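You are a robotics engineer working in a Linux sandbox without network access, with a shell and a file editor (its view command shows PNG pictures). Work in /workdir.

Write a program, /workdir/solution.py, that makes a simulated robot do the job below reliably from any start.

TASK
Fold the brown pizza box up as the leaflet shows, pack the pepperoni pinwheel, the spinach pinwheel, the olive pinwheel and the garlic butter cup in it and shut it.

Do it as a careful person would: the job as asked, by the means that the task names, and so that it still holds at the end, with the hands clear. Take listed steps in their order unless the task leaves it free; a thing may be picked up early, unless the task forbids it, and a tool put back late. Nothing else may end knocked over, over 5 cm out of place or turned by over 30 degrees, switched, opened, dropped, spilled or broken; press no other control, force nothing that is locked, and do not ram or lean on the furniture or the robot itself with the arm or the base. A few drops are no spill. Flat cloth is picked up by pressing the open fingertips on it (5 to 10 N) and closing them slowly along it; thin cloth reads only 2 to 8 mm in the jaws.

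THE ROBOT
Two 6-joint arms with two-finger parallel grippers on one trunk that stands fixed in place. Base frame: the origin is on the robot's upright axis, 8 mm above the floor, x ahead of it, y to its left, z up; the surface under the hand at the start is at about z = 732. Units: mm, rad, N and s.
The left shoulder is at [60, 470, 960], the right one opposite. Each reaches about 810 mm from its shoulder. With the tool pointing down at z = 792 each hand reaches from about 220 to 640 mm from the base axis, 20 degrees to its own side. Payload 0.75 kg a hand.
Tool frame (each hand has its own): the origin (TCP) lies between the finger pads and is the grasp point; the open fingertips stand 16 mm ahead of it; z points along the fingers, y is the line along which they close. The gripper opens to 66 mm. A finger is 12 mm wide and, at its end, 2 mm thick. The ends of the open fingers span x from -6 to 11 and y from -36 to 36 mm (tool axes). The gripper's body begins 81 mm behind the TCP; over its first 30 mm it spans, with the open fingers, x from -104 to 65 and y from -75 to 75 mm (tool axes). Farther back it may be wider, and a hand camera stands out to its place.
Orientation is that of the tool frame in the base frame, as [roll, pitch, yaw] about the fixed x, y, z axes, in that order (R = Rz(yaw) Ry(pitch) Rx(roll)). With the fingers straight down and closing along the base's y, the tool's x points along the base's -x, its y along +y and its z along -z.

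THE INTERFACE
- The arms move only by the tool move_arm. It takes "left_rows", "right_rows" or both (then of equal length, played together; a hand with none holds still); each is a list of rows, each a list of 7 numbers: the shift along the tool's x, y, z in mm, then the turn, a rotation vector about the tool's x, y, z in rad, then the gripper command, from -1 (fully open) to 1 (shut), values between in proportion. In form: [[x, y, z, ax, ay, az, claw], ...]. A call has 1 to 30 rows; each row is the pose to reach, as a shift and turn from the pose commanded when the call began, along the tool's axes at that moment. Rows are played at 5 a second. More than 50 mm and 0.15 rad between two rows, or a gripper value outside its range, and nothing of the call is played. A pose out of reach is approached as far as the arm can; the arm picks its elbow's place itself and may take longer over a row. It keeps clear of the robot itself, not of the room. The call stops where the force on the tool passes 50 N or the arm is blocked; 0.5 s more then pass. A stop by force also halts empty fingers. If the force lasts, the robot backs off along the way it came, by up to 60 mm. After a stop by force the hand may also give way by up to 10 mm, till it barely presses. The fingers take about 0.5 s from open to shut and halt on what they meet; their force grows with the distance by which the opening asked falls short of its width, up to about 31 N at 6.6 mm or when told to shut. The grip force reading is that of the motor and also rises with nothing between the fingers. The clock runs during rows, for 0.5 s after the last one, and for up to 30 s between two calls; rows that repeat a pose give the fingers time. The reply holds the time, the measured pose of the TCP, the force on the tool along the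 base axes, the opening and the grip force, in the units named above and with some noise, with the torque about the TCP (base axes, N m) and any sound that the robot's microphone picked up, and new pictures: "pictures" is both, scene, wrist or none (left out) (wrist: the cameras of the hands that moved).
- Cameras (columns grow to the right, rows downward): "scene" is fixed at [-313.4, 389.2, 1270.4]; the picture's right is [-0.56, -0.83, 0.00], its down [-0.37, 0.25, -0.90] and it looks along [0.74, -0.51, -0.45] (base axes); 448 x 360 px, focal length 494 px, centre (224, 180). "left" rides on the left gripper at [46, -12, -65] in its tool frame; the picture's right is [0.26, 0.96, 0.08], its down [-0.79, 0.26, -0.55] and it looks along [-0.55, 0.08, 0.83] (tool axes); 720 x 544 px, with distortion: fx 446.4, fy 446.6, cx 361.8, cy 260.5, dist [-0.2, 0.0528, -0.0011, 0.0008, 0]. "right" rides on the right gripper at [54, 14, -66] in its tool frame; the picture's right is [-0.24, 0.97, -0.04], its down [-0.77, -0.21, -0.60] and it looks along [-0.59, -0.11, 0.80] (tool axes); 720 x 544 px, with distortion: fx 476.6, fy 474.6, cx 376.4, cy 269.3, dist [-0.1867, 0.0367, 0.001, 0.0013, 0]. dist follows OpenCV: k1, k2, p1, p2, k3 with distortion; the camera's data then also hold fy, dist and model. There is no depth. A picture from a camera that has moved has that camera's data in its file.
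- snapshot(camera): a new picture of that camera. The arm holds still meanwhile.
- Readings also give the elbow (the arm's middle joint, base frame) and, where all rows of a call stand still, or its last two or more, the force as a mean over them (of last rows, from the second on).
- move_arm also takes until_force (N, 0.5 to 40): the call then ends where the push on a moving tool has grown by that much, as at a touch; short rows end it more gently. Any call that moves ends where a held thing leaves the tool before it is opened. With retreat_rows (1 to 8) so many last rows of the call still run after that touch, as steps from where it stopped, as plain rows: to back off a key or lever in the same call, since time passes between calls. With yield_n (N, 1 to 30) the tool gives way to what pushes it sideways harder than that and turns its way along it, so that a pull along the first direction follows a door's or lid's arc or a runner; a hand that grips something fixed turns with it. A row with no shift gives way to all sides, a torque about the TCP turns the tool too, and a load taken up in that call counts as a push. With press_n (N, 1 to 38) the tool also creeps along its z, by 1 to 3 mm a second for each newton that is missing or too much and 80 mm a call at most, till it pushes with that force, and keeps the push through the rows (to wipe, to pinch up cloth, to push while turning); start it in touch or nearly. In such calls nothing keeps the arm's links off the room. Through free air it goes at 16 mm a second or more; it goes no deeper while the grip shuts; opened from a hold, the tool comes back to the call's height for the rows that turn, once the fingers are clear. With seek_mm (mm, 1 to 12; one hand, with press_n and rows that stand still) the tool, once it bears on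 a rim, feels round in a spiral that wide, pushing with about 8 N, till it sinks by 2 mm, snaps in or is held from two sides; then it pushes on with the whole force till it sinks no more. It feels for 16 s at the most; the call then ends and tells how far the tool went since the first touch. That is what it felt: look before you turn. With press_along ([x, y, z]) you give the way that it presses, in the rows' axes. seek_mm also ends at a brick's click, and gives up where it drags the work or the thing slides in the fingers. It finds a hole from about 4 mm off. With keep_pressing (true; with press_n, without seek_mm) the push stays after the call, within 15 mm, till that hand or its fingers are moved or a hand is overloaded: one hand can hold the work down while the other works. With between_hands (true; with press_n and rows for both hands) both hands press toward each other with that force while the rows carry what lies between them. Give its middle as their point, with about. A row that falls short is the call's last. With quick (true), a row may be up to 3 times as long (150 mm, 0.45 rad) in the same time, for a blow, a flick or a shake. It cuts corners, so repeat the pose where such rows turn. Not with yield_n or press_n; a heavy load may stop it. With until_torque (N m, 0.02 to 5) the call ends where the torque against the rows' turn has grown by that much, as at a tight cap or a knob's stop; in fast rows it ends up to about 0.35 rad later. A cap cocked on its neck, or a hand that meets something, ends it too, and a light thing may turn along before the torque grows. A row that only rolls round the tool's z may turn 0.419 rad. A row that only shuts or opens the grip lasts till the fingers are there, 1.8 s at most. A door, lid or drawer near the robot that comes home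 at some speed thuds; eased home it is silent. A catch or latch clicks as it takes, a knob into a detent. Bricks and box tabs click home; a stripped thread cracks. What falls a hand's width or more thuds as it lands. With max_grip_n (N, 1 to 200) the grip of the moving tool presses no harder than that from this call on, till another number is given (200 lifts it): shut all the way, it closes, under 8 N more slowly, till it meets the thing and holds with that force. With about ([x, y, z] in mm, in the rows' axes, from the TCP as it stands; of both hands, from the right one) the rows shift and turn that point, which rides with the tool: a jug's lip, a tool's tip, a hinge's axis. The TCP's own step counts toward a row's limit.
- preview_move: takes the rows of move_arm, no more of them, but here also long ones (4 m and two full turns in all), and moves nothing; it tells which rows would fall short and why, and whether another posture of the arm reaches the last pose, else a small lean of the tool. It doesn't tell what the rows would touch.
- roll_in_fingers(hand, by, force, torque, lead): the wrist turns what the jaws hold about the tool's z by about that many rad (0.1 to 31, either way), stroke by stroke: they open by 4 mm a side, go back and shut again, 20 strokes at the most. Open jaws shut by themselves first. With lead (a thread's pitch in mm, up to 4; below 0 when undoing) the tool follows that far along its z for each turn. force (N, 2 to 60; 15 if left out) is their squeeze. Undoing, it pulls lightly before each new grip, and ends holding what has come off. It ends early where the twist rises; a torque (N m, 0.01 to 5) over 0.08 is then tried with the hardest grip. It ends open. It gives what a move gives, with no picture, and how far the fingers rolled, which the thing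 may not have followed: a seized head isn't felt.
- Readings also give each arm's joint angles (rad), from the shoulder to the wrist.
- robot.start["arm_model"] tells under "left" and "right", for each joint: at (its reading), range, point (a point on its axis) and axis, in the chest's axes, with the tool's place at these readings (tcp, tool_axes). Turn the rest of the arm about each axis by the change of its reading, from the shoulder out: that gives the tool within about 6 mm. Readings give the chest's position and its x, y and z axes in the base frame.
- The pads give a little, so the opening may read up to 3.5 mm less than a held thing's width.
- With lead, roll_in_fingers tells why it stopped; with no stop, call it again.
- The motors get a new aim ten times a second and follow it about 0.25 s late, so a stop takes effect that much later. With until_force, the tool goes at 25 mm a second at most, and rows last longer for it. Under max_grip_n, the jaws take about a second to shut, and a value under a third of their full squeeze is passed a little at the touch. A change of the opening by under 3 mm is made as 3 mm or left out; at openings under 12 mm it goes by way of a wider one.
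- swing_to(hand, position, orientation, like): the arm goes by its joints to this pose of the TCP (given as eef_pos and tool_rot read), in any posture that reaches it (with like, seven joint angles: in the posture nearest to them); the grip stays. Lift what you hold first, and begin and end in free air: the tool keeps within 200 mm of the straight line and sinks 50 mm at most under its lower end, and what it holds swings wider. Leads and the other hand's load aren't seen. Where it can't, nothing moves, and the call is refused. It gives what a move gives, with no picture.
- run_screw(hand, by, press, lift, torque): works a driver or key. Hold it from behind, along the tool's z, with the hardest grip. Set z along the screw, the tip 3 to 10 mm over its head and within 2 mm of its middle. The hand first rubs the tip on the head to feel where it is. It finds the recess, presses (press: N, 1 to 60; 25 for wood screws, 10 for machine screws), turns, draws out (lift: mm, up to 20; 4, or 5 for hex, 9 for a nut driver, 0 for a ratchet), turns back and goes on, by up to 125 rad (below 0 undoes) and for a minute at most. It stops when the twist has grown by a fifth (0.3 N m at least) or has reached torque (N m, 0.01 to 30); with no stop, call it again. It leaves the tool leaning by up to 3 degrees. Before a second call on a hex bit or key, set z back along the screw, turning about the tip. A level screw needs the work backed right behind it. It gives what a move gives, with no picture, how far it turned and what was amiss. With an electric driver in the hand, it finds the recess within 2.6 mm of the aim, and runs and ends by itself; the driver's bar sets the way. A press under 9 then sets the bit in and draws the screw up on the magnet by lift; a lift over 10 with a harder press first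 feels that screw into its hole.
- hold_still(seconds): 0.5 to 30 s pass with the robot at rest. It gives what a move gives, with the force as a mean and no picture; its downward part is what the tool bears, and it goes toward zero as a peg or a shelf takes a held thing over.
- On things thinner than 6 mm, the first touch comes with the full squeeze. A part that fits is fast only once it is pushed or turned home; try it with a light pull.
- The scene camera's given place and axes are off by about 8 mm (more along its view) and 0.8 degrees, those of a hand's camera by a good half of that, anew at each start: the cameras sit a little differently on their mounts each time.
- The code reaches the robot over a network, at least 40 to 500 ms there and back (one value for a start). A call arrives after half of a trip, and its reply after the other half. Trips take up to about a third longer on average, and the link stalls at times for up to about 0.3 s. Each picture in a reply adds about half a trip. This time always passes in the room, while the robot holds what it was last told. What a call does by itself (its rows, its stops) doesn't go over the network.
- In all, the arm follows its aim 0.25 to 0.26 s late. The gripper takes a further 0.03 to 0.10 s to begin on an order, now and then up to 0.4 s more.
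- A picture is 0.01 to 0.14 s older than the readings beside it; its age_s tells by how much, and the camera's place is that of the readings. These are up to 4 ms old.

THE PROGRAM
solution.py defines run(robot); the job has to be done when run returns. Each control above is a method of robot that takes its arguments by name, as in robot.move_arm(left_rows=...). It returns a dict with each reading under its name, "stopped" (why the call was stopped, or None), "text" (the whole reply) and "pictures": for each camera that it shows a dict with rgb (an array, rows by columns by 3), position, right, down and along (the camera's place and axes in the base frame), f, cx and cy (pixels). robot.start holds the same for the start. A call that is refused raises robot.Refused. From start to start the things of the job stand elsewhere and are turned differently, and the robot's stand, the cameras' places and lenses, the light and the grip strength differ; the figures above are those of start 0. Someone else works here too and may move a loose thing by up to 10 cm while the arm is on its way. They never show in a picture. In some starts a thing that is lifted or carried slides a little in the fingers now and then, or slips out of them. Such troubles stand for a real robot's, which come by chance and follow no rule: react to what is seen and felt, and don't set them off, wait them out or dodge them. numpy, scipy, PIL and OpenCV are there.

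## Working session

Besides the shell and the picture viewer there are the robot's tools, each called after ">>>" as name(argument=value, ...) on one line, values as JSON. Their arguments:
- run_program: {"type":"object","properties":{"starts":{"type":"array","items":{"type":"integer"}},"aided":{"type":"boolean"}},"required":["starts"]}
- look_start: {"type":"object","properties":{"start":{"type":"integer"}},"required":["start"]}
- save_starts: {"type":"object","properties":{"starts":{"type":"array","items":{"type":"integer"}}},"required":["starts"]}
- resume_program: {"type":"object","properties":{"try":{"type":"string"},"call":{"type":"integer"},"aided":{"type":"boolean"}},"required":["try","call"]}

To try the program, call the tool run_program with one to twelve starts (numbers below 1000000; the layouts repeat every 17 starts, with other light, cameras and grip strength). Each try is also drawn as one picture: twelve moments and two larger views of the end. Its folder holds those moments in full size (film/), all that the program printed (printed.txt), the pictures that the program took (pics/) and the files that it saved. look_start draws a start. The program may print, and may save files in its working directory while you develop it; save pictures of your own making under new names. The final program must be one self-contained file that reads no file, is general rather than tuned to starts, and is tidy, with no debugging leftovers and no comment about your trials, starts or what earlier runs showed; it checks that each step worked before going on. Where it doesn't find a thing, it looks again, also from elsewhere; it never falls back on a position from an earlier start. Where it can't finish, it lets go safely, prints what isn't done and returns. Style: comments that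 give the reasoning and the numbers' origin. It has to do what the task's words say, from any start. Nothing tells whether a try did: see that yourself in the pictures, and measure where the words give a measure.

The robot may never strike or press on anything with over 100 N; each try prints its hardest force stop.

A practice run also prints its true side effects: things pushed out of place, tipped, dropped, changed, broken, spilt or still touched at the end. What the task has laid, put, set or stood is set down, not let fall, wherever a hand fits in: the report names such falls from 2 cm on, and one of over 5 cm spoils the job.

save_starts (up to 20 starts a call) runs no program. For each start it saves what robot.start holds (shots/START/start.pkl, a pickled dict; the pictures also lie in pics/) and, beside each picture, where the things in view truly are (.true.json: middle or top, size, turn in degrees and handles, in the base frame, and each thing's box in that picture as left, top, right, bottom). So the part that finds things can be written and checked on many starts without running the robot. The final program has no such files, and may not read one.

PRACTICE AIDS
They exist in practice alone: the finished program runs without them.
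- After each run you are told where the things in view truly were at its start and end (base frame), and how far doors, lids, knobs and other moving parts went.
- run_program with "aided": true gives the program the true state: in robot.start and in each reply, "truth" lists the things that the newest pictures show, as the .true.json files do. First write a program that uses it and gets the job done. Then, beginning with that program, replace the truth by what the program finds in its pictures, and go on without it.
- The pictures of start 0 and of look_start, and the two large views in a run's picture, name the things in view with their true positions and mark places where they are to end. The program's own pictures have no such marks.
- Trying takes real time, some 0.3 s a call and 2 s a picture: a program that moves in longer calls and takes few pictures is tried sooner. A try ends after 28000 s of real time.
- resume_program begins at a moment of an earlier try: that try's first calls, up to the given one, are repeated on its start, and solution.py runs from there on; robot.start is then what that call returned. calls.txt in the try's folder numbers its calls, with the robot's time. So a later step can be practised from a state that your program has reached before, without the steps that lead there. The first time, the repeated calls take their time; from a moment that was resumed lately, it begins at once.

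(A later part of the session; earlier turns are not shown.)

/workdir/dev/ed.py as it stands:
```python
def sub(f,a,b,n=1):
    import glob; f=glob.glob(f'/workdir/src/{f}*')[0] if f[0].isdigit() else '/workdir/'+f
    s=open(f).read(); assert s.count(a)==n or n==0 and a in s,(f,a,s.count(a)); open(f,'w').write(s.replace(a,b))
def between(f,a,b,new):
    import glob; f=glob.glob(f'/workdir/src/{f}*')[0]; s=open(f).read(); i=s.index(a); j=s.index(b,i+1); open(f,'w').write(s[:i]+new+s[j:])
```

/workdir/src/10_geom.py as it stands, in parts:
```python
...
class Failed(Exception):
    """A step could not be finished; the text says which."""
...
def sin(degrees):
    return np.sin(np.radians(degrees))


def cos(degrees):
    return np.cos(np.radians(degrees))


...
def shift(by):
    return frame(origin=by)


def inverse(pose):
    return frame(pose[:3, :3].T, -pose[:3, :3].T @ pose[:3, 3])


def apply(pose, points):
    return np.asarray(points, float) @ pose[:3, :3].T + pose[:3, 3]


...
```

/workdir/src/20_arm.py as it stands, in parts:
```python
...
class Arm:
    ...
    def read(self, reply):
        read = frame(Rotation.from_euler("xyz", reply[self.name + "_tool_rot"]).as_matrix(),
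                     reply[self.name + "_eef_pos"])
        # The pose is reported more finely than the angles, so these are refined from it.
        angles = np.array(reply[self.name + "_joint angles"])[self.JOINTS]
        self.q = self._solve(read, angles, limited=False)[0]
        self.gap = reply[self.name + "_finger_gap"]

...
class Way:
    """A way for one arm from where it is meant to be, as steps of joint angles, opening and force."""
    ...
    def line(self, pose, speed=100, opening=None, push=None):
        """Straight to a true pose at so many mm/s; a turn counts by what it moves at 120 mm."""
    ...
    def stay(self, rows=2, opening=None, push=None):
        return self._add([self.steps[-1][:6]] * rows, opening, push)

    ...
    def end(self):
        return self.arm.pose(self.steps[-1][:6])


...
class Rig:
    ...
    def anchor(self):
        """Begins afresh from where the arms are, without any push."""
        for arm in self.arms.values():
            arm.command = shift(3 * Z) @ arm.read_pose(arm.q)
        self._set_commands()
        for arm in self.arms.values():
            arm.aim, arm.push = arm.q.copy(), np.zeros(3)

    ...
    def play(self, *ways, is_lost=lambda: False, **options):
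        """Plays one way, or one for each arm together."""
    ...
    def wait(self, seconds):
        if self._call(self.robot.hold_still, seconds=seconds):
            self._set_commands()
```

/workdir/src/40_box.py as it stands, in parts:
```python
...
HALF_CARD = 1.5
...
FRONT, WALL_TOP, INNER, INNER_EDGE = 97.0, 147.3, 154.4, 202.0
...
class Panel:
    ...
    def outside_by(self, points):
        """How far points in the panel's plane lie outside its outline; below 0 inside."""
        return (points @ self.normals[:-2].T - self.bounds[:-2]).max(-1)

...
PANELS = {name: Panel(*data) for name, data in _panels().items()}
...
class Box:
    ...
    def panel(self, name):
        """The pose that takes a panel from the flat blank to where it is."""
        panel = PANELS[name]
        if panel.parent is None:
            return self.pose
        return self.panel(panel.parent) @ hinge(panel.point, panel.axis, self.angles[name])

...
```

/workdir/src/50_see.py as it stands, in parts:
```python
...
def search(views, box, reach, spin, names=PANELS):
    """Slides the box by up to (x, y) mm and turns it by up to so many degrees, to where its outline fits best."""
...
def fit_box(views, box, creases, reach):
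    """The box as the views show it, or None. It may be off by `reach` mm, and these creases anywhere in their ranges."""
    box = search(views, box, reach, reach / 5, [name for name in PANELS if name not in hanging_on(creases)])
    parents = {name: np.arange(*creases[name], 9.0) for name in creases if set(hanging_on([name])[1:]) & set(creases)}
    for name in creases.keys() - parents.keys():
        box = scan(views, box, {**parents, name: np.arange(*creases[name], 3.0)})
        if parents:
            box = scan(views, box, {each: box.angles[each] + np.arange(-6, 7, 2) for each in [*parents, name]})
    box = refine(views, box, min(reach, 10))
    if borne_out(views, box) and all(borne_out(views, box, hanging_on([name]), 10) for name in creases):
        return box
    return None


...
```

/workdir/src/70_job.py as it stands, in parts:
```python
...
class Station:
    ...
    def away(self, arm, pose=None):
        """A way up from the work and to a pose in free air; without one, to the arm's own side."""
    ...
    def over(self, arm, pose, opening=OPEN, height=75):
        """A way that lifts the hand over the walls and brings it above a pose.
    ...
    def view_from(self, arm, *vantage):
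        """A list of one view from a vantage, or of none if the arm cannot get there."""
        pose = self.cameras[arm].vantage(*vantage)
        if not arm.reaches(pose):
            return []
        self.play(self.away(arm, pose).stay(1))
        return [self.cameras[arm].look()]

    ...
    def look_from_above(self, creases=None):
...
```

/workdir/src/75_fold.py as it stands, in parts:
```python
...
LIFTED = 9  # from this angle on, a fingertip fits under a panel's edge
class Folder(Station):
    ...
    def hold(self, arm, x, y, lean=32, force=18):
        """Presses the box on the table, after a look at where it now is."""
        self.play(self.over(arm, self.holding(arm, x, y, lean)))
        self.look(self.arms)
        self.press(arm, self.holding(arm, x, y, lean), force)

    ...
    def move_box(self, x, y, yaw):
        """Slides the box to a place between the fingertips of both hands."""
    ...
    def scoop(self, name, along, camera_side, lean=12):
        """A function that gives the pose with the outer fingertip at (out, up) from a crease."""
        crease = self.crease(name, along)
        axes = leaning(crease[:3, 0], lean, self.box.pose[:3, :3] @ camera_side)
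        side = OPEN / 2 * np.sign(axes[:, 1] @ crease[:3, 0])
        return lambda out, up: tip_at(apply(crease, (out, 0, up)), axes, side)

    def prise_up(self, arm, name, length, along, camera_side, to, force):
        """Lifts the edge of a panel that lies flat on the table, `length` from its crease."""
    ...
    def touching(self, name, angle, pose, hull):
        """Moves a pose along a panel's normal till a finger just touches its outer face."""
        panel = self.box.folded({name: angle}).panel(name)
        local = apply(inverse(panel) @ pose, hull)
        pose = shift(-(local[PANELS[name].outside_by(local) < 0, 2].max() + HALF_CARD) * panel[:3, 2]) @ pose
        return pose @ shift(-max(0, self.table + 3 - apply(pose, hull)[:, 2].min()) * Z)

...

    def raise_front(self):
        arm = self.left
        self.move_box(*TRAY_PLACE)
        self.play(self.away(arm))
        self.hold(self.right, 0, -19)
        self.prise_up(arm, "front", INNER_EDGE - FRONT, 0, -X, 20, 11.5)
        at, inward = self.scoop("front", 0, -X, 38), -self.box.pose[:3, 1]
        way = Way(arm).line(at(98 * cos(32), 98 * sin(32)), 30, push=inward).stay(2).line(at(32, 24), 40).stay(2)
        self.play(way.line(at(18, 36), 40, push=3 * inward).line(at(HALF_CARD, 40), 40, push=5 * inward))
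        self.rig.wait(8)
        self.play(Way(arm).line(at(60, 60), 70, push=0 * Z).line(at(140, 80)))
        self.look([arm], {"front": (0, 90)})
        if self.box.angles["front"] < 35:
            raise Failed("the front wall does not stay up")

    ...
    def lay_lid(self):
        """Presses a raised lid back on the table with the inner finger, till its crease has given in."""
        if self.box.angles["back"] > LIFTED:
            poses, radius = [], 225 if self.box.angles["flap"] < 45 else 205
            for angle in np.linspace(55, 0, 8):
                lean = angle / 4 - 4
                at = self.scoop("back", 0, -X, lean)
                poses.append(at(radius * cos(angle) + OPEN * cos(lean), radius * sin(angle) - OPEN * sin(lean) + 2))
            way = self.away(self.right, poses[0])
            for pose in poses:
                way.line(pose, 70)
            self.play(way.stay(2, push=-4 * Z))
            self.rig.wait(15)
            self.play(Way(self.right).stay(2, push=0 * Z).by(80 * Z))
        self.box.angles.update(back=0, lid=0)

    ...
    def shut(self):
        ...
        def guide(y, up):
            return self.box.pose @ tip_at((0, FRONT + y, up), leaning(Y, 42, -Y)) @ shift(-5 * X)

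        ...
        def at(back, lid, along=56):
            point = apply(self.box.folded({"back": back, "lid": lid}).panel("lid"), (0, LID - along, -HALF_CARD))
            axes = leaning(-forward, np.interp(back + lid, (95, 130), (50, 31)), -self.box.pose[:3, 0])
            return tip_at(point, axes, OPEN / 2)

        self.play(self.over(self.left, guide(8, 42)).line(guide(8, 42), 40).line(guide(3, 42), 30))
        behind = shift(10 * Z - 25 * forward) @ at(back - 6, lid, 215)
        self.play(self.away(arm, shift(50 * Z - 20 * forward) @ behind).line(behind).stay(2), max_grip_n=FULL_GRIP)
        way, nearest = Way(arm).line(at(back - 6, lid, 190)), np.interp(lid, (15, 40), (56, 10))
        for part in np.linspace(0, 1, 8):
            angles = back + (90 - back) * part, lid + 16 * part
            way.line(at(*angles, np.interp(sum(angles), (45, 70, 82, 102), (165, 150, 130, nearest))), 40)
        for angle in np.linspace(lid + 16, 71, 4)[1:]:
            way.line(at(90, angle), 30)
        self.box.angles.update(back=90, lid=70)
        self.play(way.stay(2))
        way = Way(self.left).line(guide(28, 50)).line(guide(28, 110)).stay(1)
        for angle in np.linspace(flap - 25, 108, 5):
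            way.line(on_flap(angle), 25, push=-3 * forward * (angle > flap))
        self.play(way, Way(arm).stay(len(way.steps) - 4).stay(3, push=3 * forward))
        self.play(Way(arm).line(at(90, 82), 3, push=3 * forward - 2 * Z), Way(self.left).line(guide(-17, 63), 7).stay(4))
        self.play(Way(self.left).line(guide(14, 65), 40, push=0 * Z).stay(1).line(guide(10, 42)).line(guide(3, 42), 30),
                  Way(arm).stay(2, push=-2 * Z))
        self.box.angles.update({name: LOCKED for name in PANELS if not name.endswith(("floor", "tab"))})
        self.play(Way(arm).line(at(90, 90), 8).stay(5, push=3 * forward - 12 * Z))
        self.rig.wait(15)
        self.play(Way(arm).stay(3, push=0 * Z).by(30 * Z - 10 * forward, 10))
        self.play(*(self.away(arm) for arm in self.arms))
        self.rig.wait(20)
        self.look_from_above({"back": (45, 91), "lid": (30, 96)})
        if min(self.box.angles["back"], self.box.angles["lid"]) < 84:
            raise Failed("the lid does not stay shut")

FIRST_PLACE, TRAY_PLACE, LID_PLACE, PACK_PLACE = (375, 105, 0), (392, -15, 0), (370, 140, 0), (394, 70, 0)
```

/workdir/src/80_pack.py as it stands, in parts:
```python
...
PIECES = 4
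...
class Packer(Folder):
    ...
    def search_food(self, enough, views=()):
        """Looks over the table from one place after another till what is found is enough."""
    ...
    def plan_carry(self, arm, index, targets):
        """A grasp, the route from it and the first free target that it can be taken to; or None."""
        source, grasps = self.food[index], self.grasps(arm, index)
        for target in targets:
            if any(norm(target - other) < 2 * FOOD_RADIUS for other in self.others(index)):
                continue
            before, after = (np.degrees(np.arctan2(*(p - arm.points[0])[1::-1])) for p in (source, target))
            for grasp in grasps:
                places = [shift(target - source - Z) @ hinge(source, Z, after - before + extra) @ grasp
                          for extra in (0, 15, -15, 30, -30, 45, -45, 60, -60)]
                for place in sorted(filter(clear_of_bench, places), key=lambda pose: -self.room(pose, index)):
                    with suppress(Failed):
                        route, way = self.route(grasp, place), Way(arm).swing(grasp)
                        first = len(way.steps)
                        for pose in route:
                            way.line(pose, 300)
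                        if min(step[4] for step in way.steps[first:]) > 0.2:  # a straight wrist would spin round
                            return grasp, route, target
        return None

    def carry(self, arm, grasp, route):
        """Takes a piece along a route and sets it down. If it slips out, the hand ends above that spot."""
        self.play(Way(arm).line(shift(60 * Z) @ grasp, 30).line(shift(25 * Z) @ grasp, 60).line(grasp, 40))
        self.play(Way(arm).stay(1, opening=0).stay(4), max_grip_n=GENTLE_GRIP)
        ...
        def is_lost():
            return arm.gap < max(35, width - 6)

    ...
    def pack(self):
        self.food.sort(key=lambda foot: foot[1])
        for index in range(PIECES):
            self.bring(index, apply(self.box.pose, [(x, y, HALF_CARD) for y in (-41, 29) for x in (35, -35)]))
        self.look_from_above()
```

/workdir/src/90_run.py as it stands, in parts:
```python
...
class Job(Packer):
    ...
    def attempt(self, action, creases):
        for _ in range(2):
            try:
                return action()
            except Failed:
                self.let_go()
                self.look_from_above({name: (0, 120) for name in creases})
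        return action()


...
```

View /workdir/runs/052_start107/film.png

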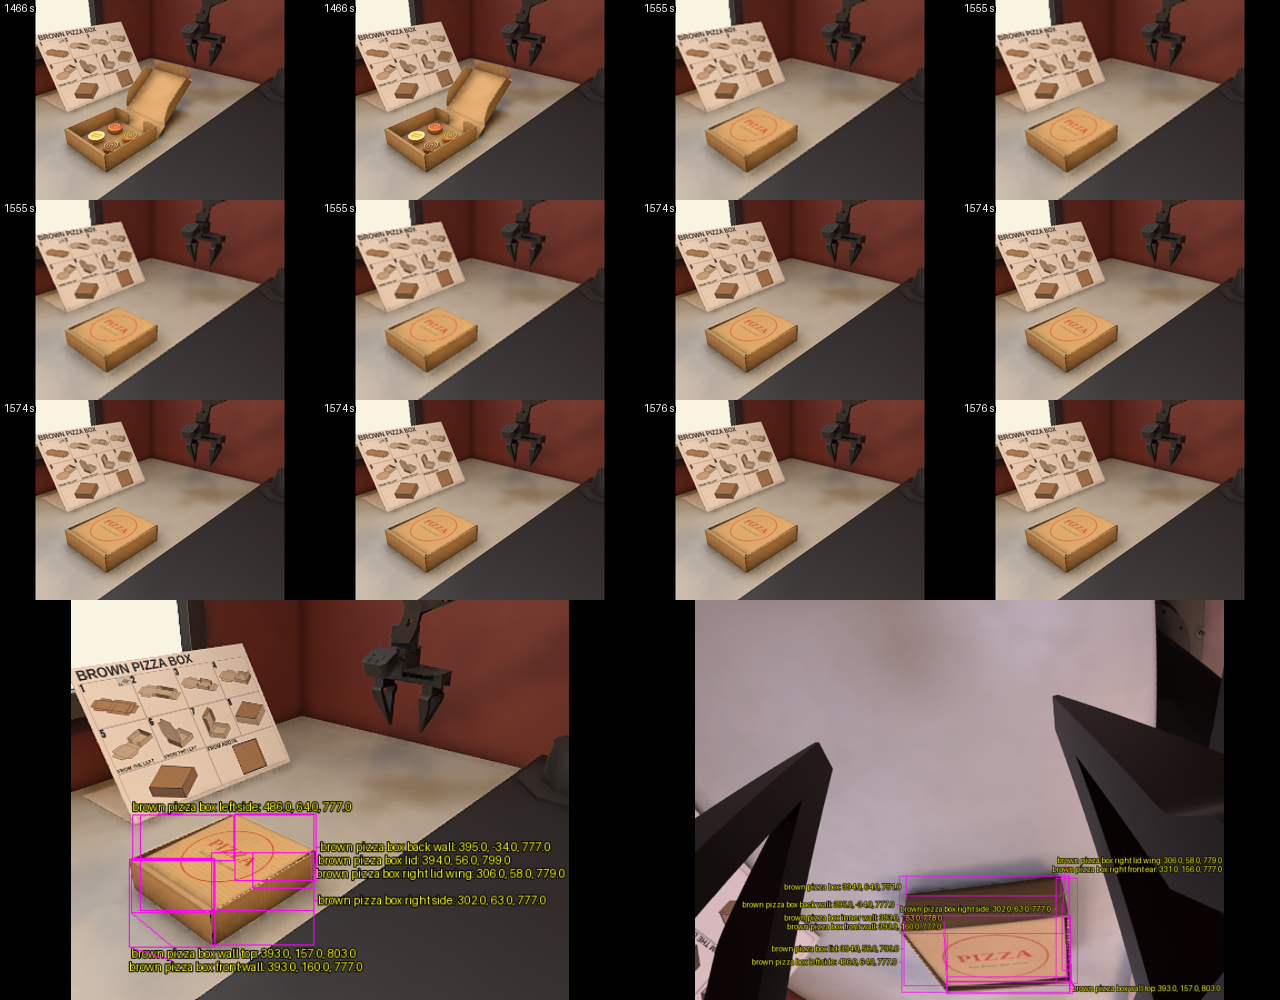

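```bash
cd /workdir && cat > /tmp/e.py <<'EOF'
exec(open('/workdir/dev/ed.py').read())
sub('75','np.interp(back + lid, (95, 130), (50, 31))','np.interp(back + lid, (95, 130, 161, 180), (50, 38, 36, 20))')
sub('75','''            way.line(at(90, angle), 30)
''','''            way.line(at(90, angle), 30, push=-1.5 * Z)
''')
sub('75','''.stay(3, push=3 * forward))''','''.stay(3, push=3 * forward - 1.5 * Z))''')
sub('75','''Way(arm).line(at(90, 82), 3, push=3 * forward - 2 * Z), Way(self.left).line(guide(-17, 63), 7).stay(4))''','''Way(arm).line(at(90, 82, 58), 6, push=3 * forward - 3 * Z),
                  Way(self.left).line(guide(-15, 63), 7).stay(4))''')
sub('75','''Way(arm).stay(2, push=-2 * Z))''','''Way(arm).stay(2, push=-3 * Z))''')
sub('75','''Way(arm).line(at(90, 90), 8)''','''Way(arm).line(at(90, 90, 60), 12)''')
sub('75','''        pose = shift(-(local[PANELS[name].outside_by(local) < 0, 2].max() + HALF_CARD) * panel[:3, 2]) @ pose
''','''        depth = local[PANELS[name].outside_by(local) < 0, 2].max(initial=local[:4, 2].max())
        pose = shift(-(depth + HALF_CARD) * panel[:3, 2]) @ pose
''')
between('75','    def raise_front(self):','        self.rig.wait(8)\n        self.play(Way(arm).line(at(60, 60)','''    def raise_front(self):
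        arm, angle = self.left, self.box.angles["front"]
        if angle < LIFTED:
            self.box.angles["front"] = 0
            self.move_box(*TRAY_PLACE)
        self.play(self.away(arm))
        self.hold(self.right, 0, -19)
        if angle < LIFTED:
            self.prise_up(arm, "front", INNER_EDGE - FRONT, 0, -X, 20, 11.5)
        at, inward = self.scoop("front", 0, -X, 38), -self.box.pose[:3, 1]
        way = Way(arm) if angle < LIFTED else self.over(arm, at(125, 8)).line(at(125, 8)).line(at(95, 8), 40)
        way.line(at(98 * cos(32), 98 * sin(32)), 30, push=inward).stay(2).line(at(32, 24), 40).stay(2)
        self.play(way.line(at(18, 36), 40, push=3 * inward).line(at(HALF_CARD, 40), 40, push=5 * inward))
''')
sub('50','''    box = search(views, box, reach, reach / 5,''','''    if not views:
        return None
    box = search(views, box, reach, reach / 5,''')
sub('80','''        for pose in route:
            if not is_lost():
                level = abs(pose[2, 3] - Way(arm).end[2, 3]) < 15
                self.play(Way(arm).line(pose, 150 if level else 45), is_lost=is_lost)
''','''        try:
            for pose in route:
                if not is_lost():
                    level = abs(pose[2, 3] - Way(arm).end[2, 3]) < 15
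                    self.play(Way(arm).line(pose, 150 if level else 45), is_lost=is_lost)
        except Failed:  # the piece goes back to where it lay, rather than being let fall
            self.rig.anchor()
            self.play(self.over(arm, grasp, 0, 65).line(grasp, 45), is_lost=is_lost)
''')
sub('80','''        self.look_from_above()
''','''        self.look_from_above()
        self.food = self.search_food(lambda found: len(found) >= PIECES,
                                     self.view_from(self.left, self.box.pose[:3, 3], 0, 120, 400))
        inside = [foot for foot in self.food if PANELS["floor"].outside_by(apply(inverse(self.box.pose), foot)) < 0]
        if len(inside) < PIECES:
            raise Failed("not all the food is in the box")
''')
sub('90','''                self.look_from_above({name: (0, 120) for name in creases})
''','''                if self.surveys:
                    self.look_from_above({name: (-36 * ("ear" in name), 120) for name in creases})
''')
EOF
python3 /tmp/e.py
sed -i "s/def search_food(s,\*a): return \[vec(x,y,s.table) for x,y in FOOD\]/def search_food(s,*a): return s.food or [vec(x,y,s.table) for x,y in FOOD]/" mock
./mk all; (./mock 38 2>&1 | cut -c1-150 | grep -v "leaf\|'hands': 2\|roll': 2.8" | tail -40) ; sed -n '/def raise_front/,/def right_sides/p' src/75_fold.py | tail -8
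```

```text
clear
   carry:1520 bring:1548 {'wrist': 0.22}
   carry:1525 bring:1548 {'wrist': 0.22}
centre
   view_from:938 survey_blank:948 {'wrist': 0.19}
   survey_blank:945 survey_blank:18 {'wrist': 0.17}
fside
nside
fears
bears
front
   raise_front:1223 <module>:51 {'box': 7.19} l:far tab l:front l:inner l:top
roll
back
   lay_lid:1328 crease_back:1339 {'box': 0.26} r:flap r:lid
   lay_lid:1330 crease_back:1339 {'box': 1.37} r:flap
fwing
nwing
flap
open
pack
shut
seconds 1181.8
        self.play(way.line(at(18, 36), 40, push=3 * inward).line(at(HALF_CARD, 40), 40, push=5 * inward))
        self.rig.wait(8)
        self.play(Way(arm).line(at(60, 60), 70, push=0 * Z).line(at(140, 80)))
        self.look([arm], {"front": (0, 90)})
        if self.box.angles["front"] < 35:
            raise Failed("the front wall does not stay up")

    def right_sides(self):
```

```bash
cd /workdir && python3 - <<'EOF'
exec(open('/workdir/dev/ed.py').read())
sub('75','way = self.away(self.right, poses[0])','way = self.away(self.right, shift(50 * Z) @ poses[0])')
EOF
./mk all; df -h . | tail -1; du -sh runs
```

```text
/dev/vda        252G  4.3G   77G   6% /
2.8G	runs
```

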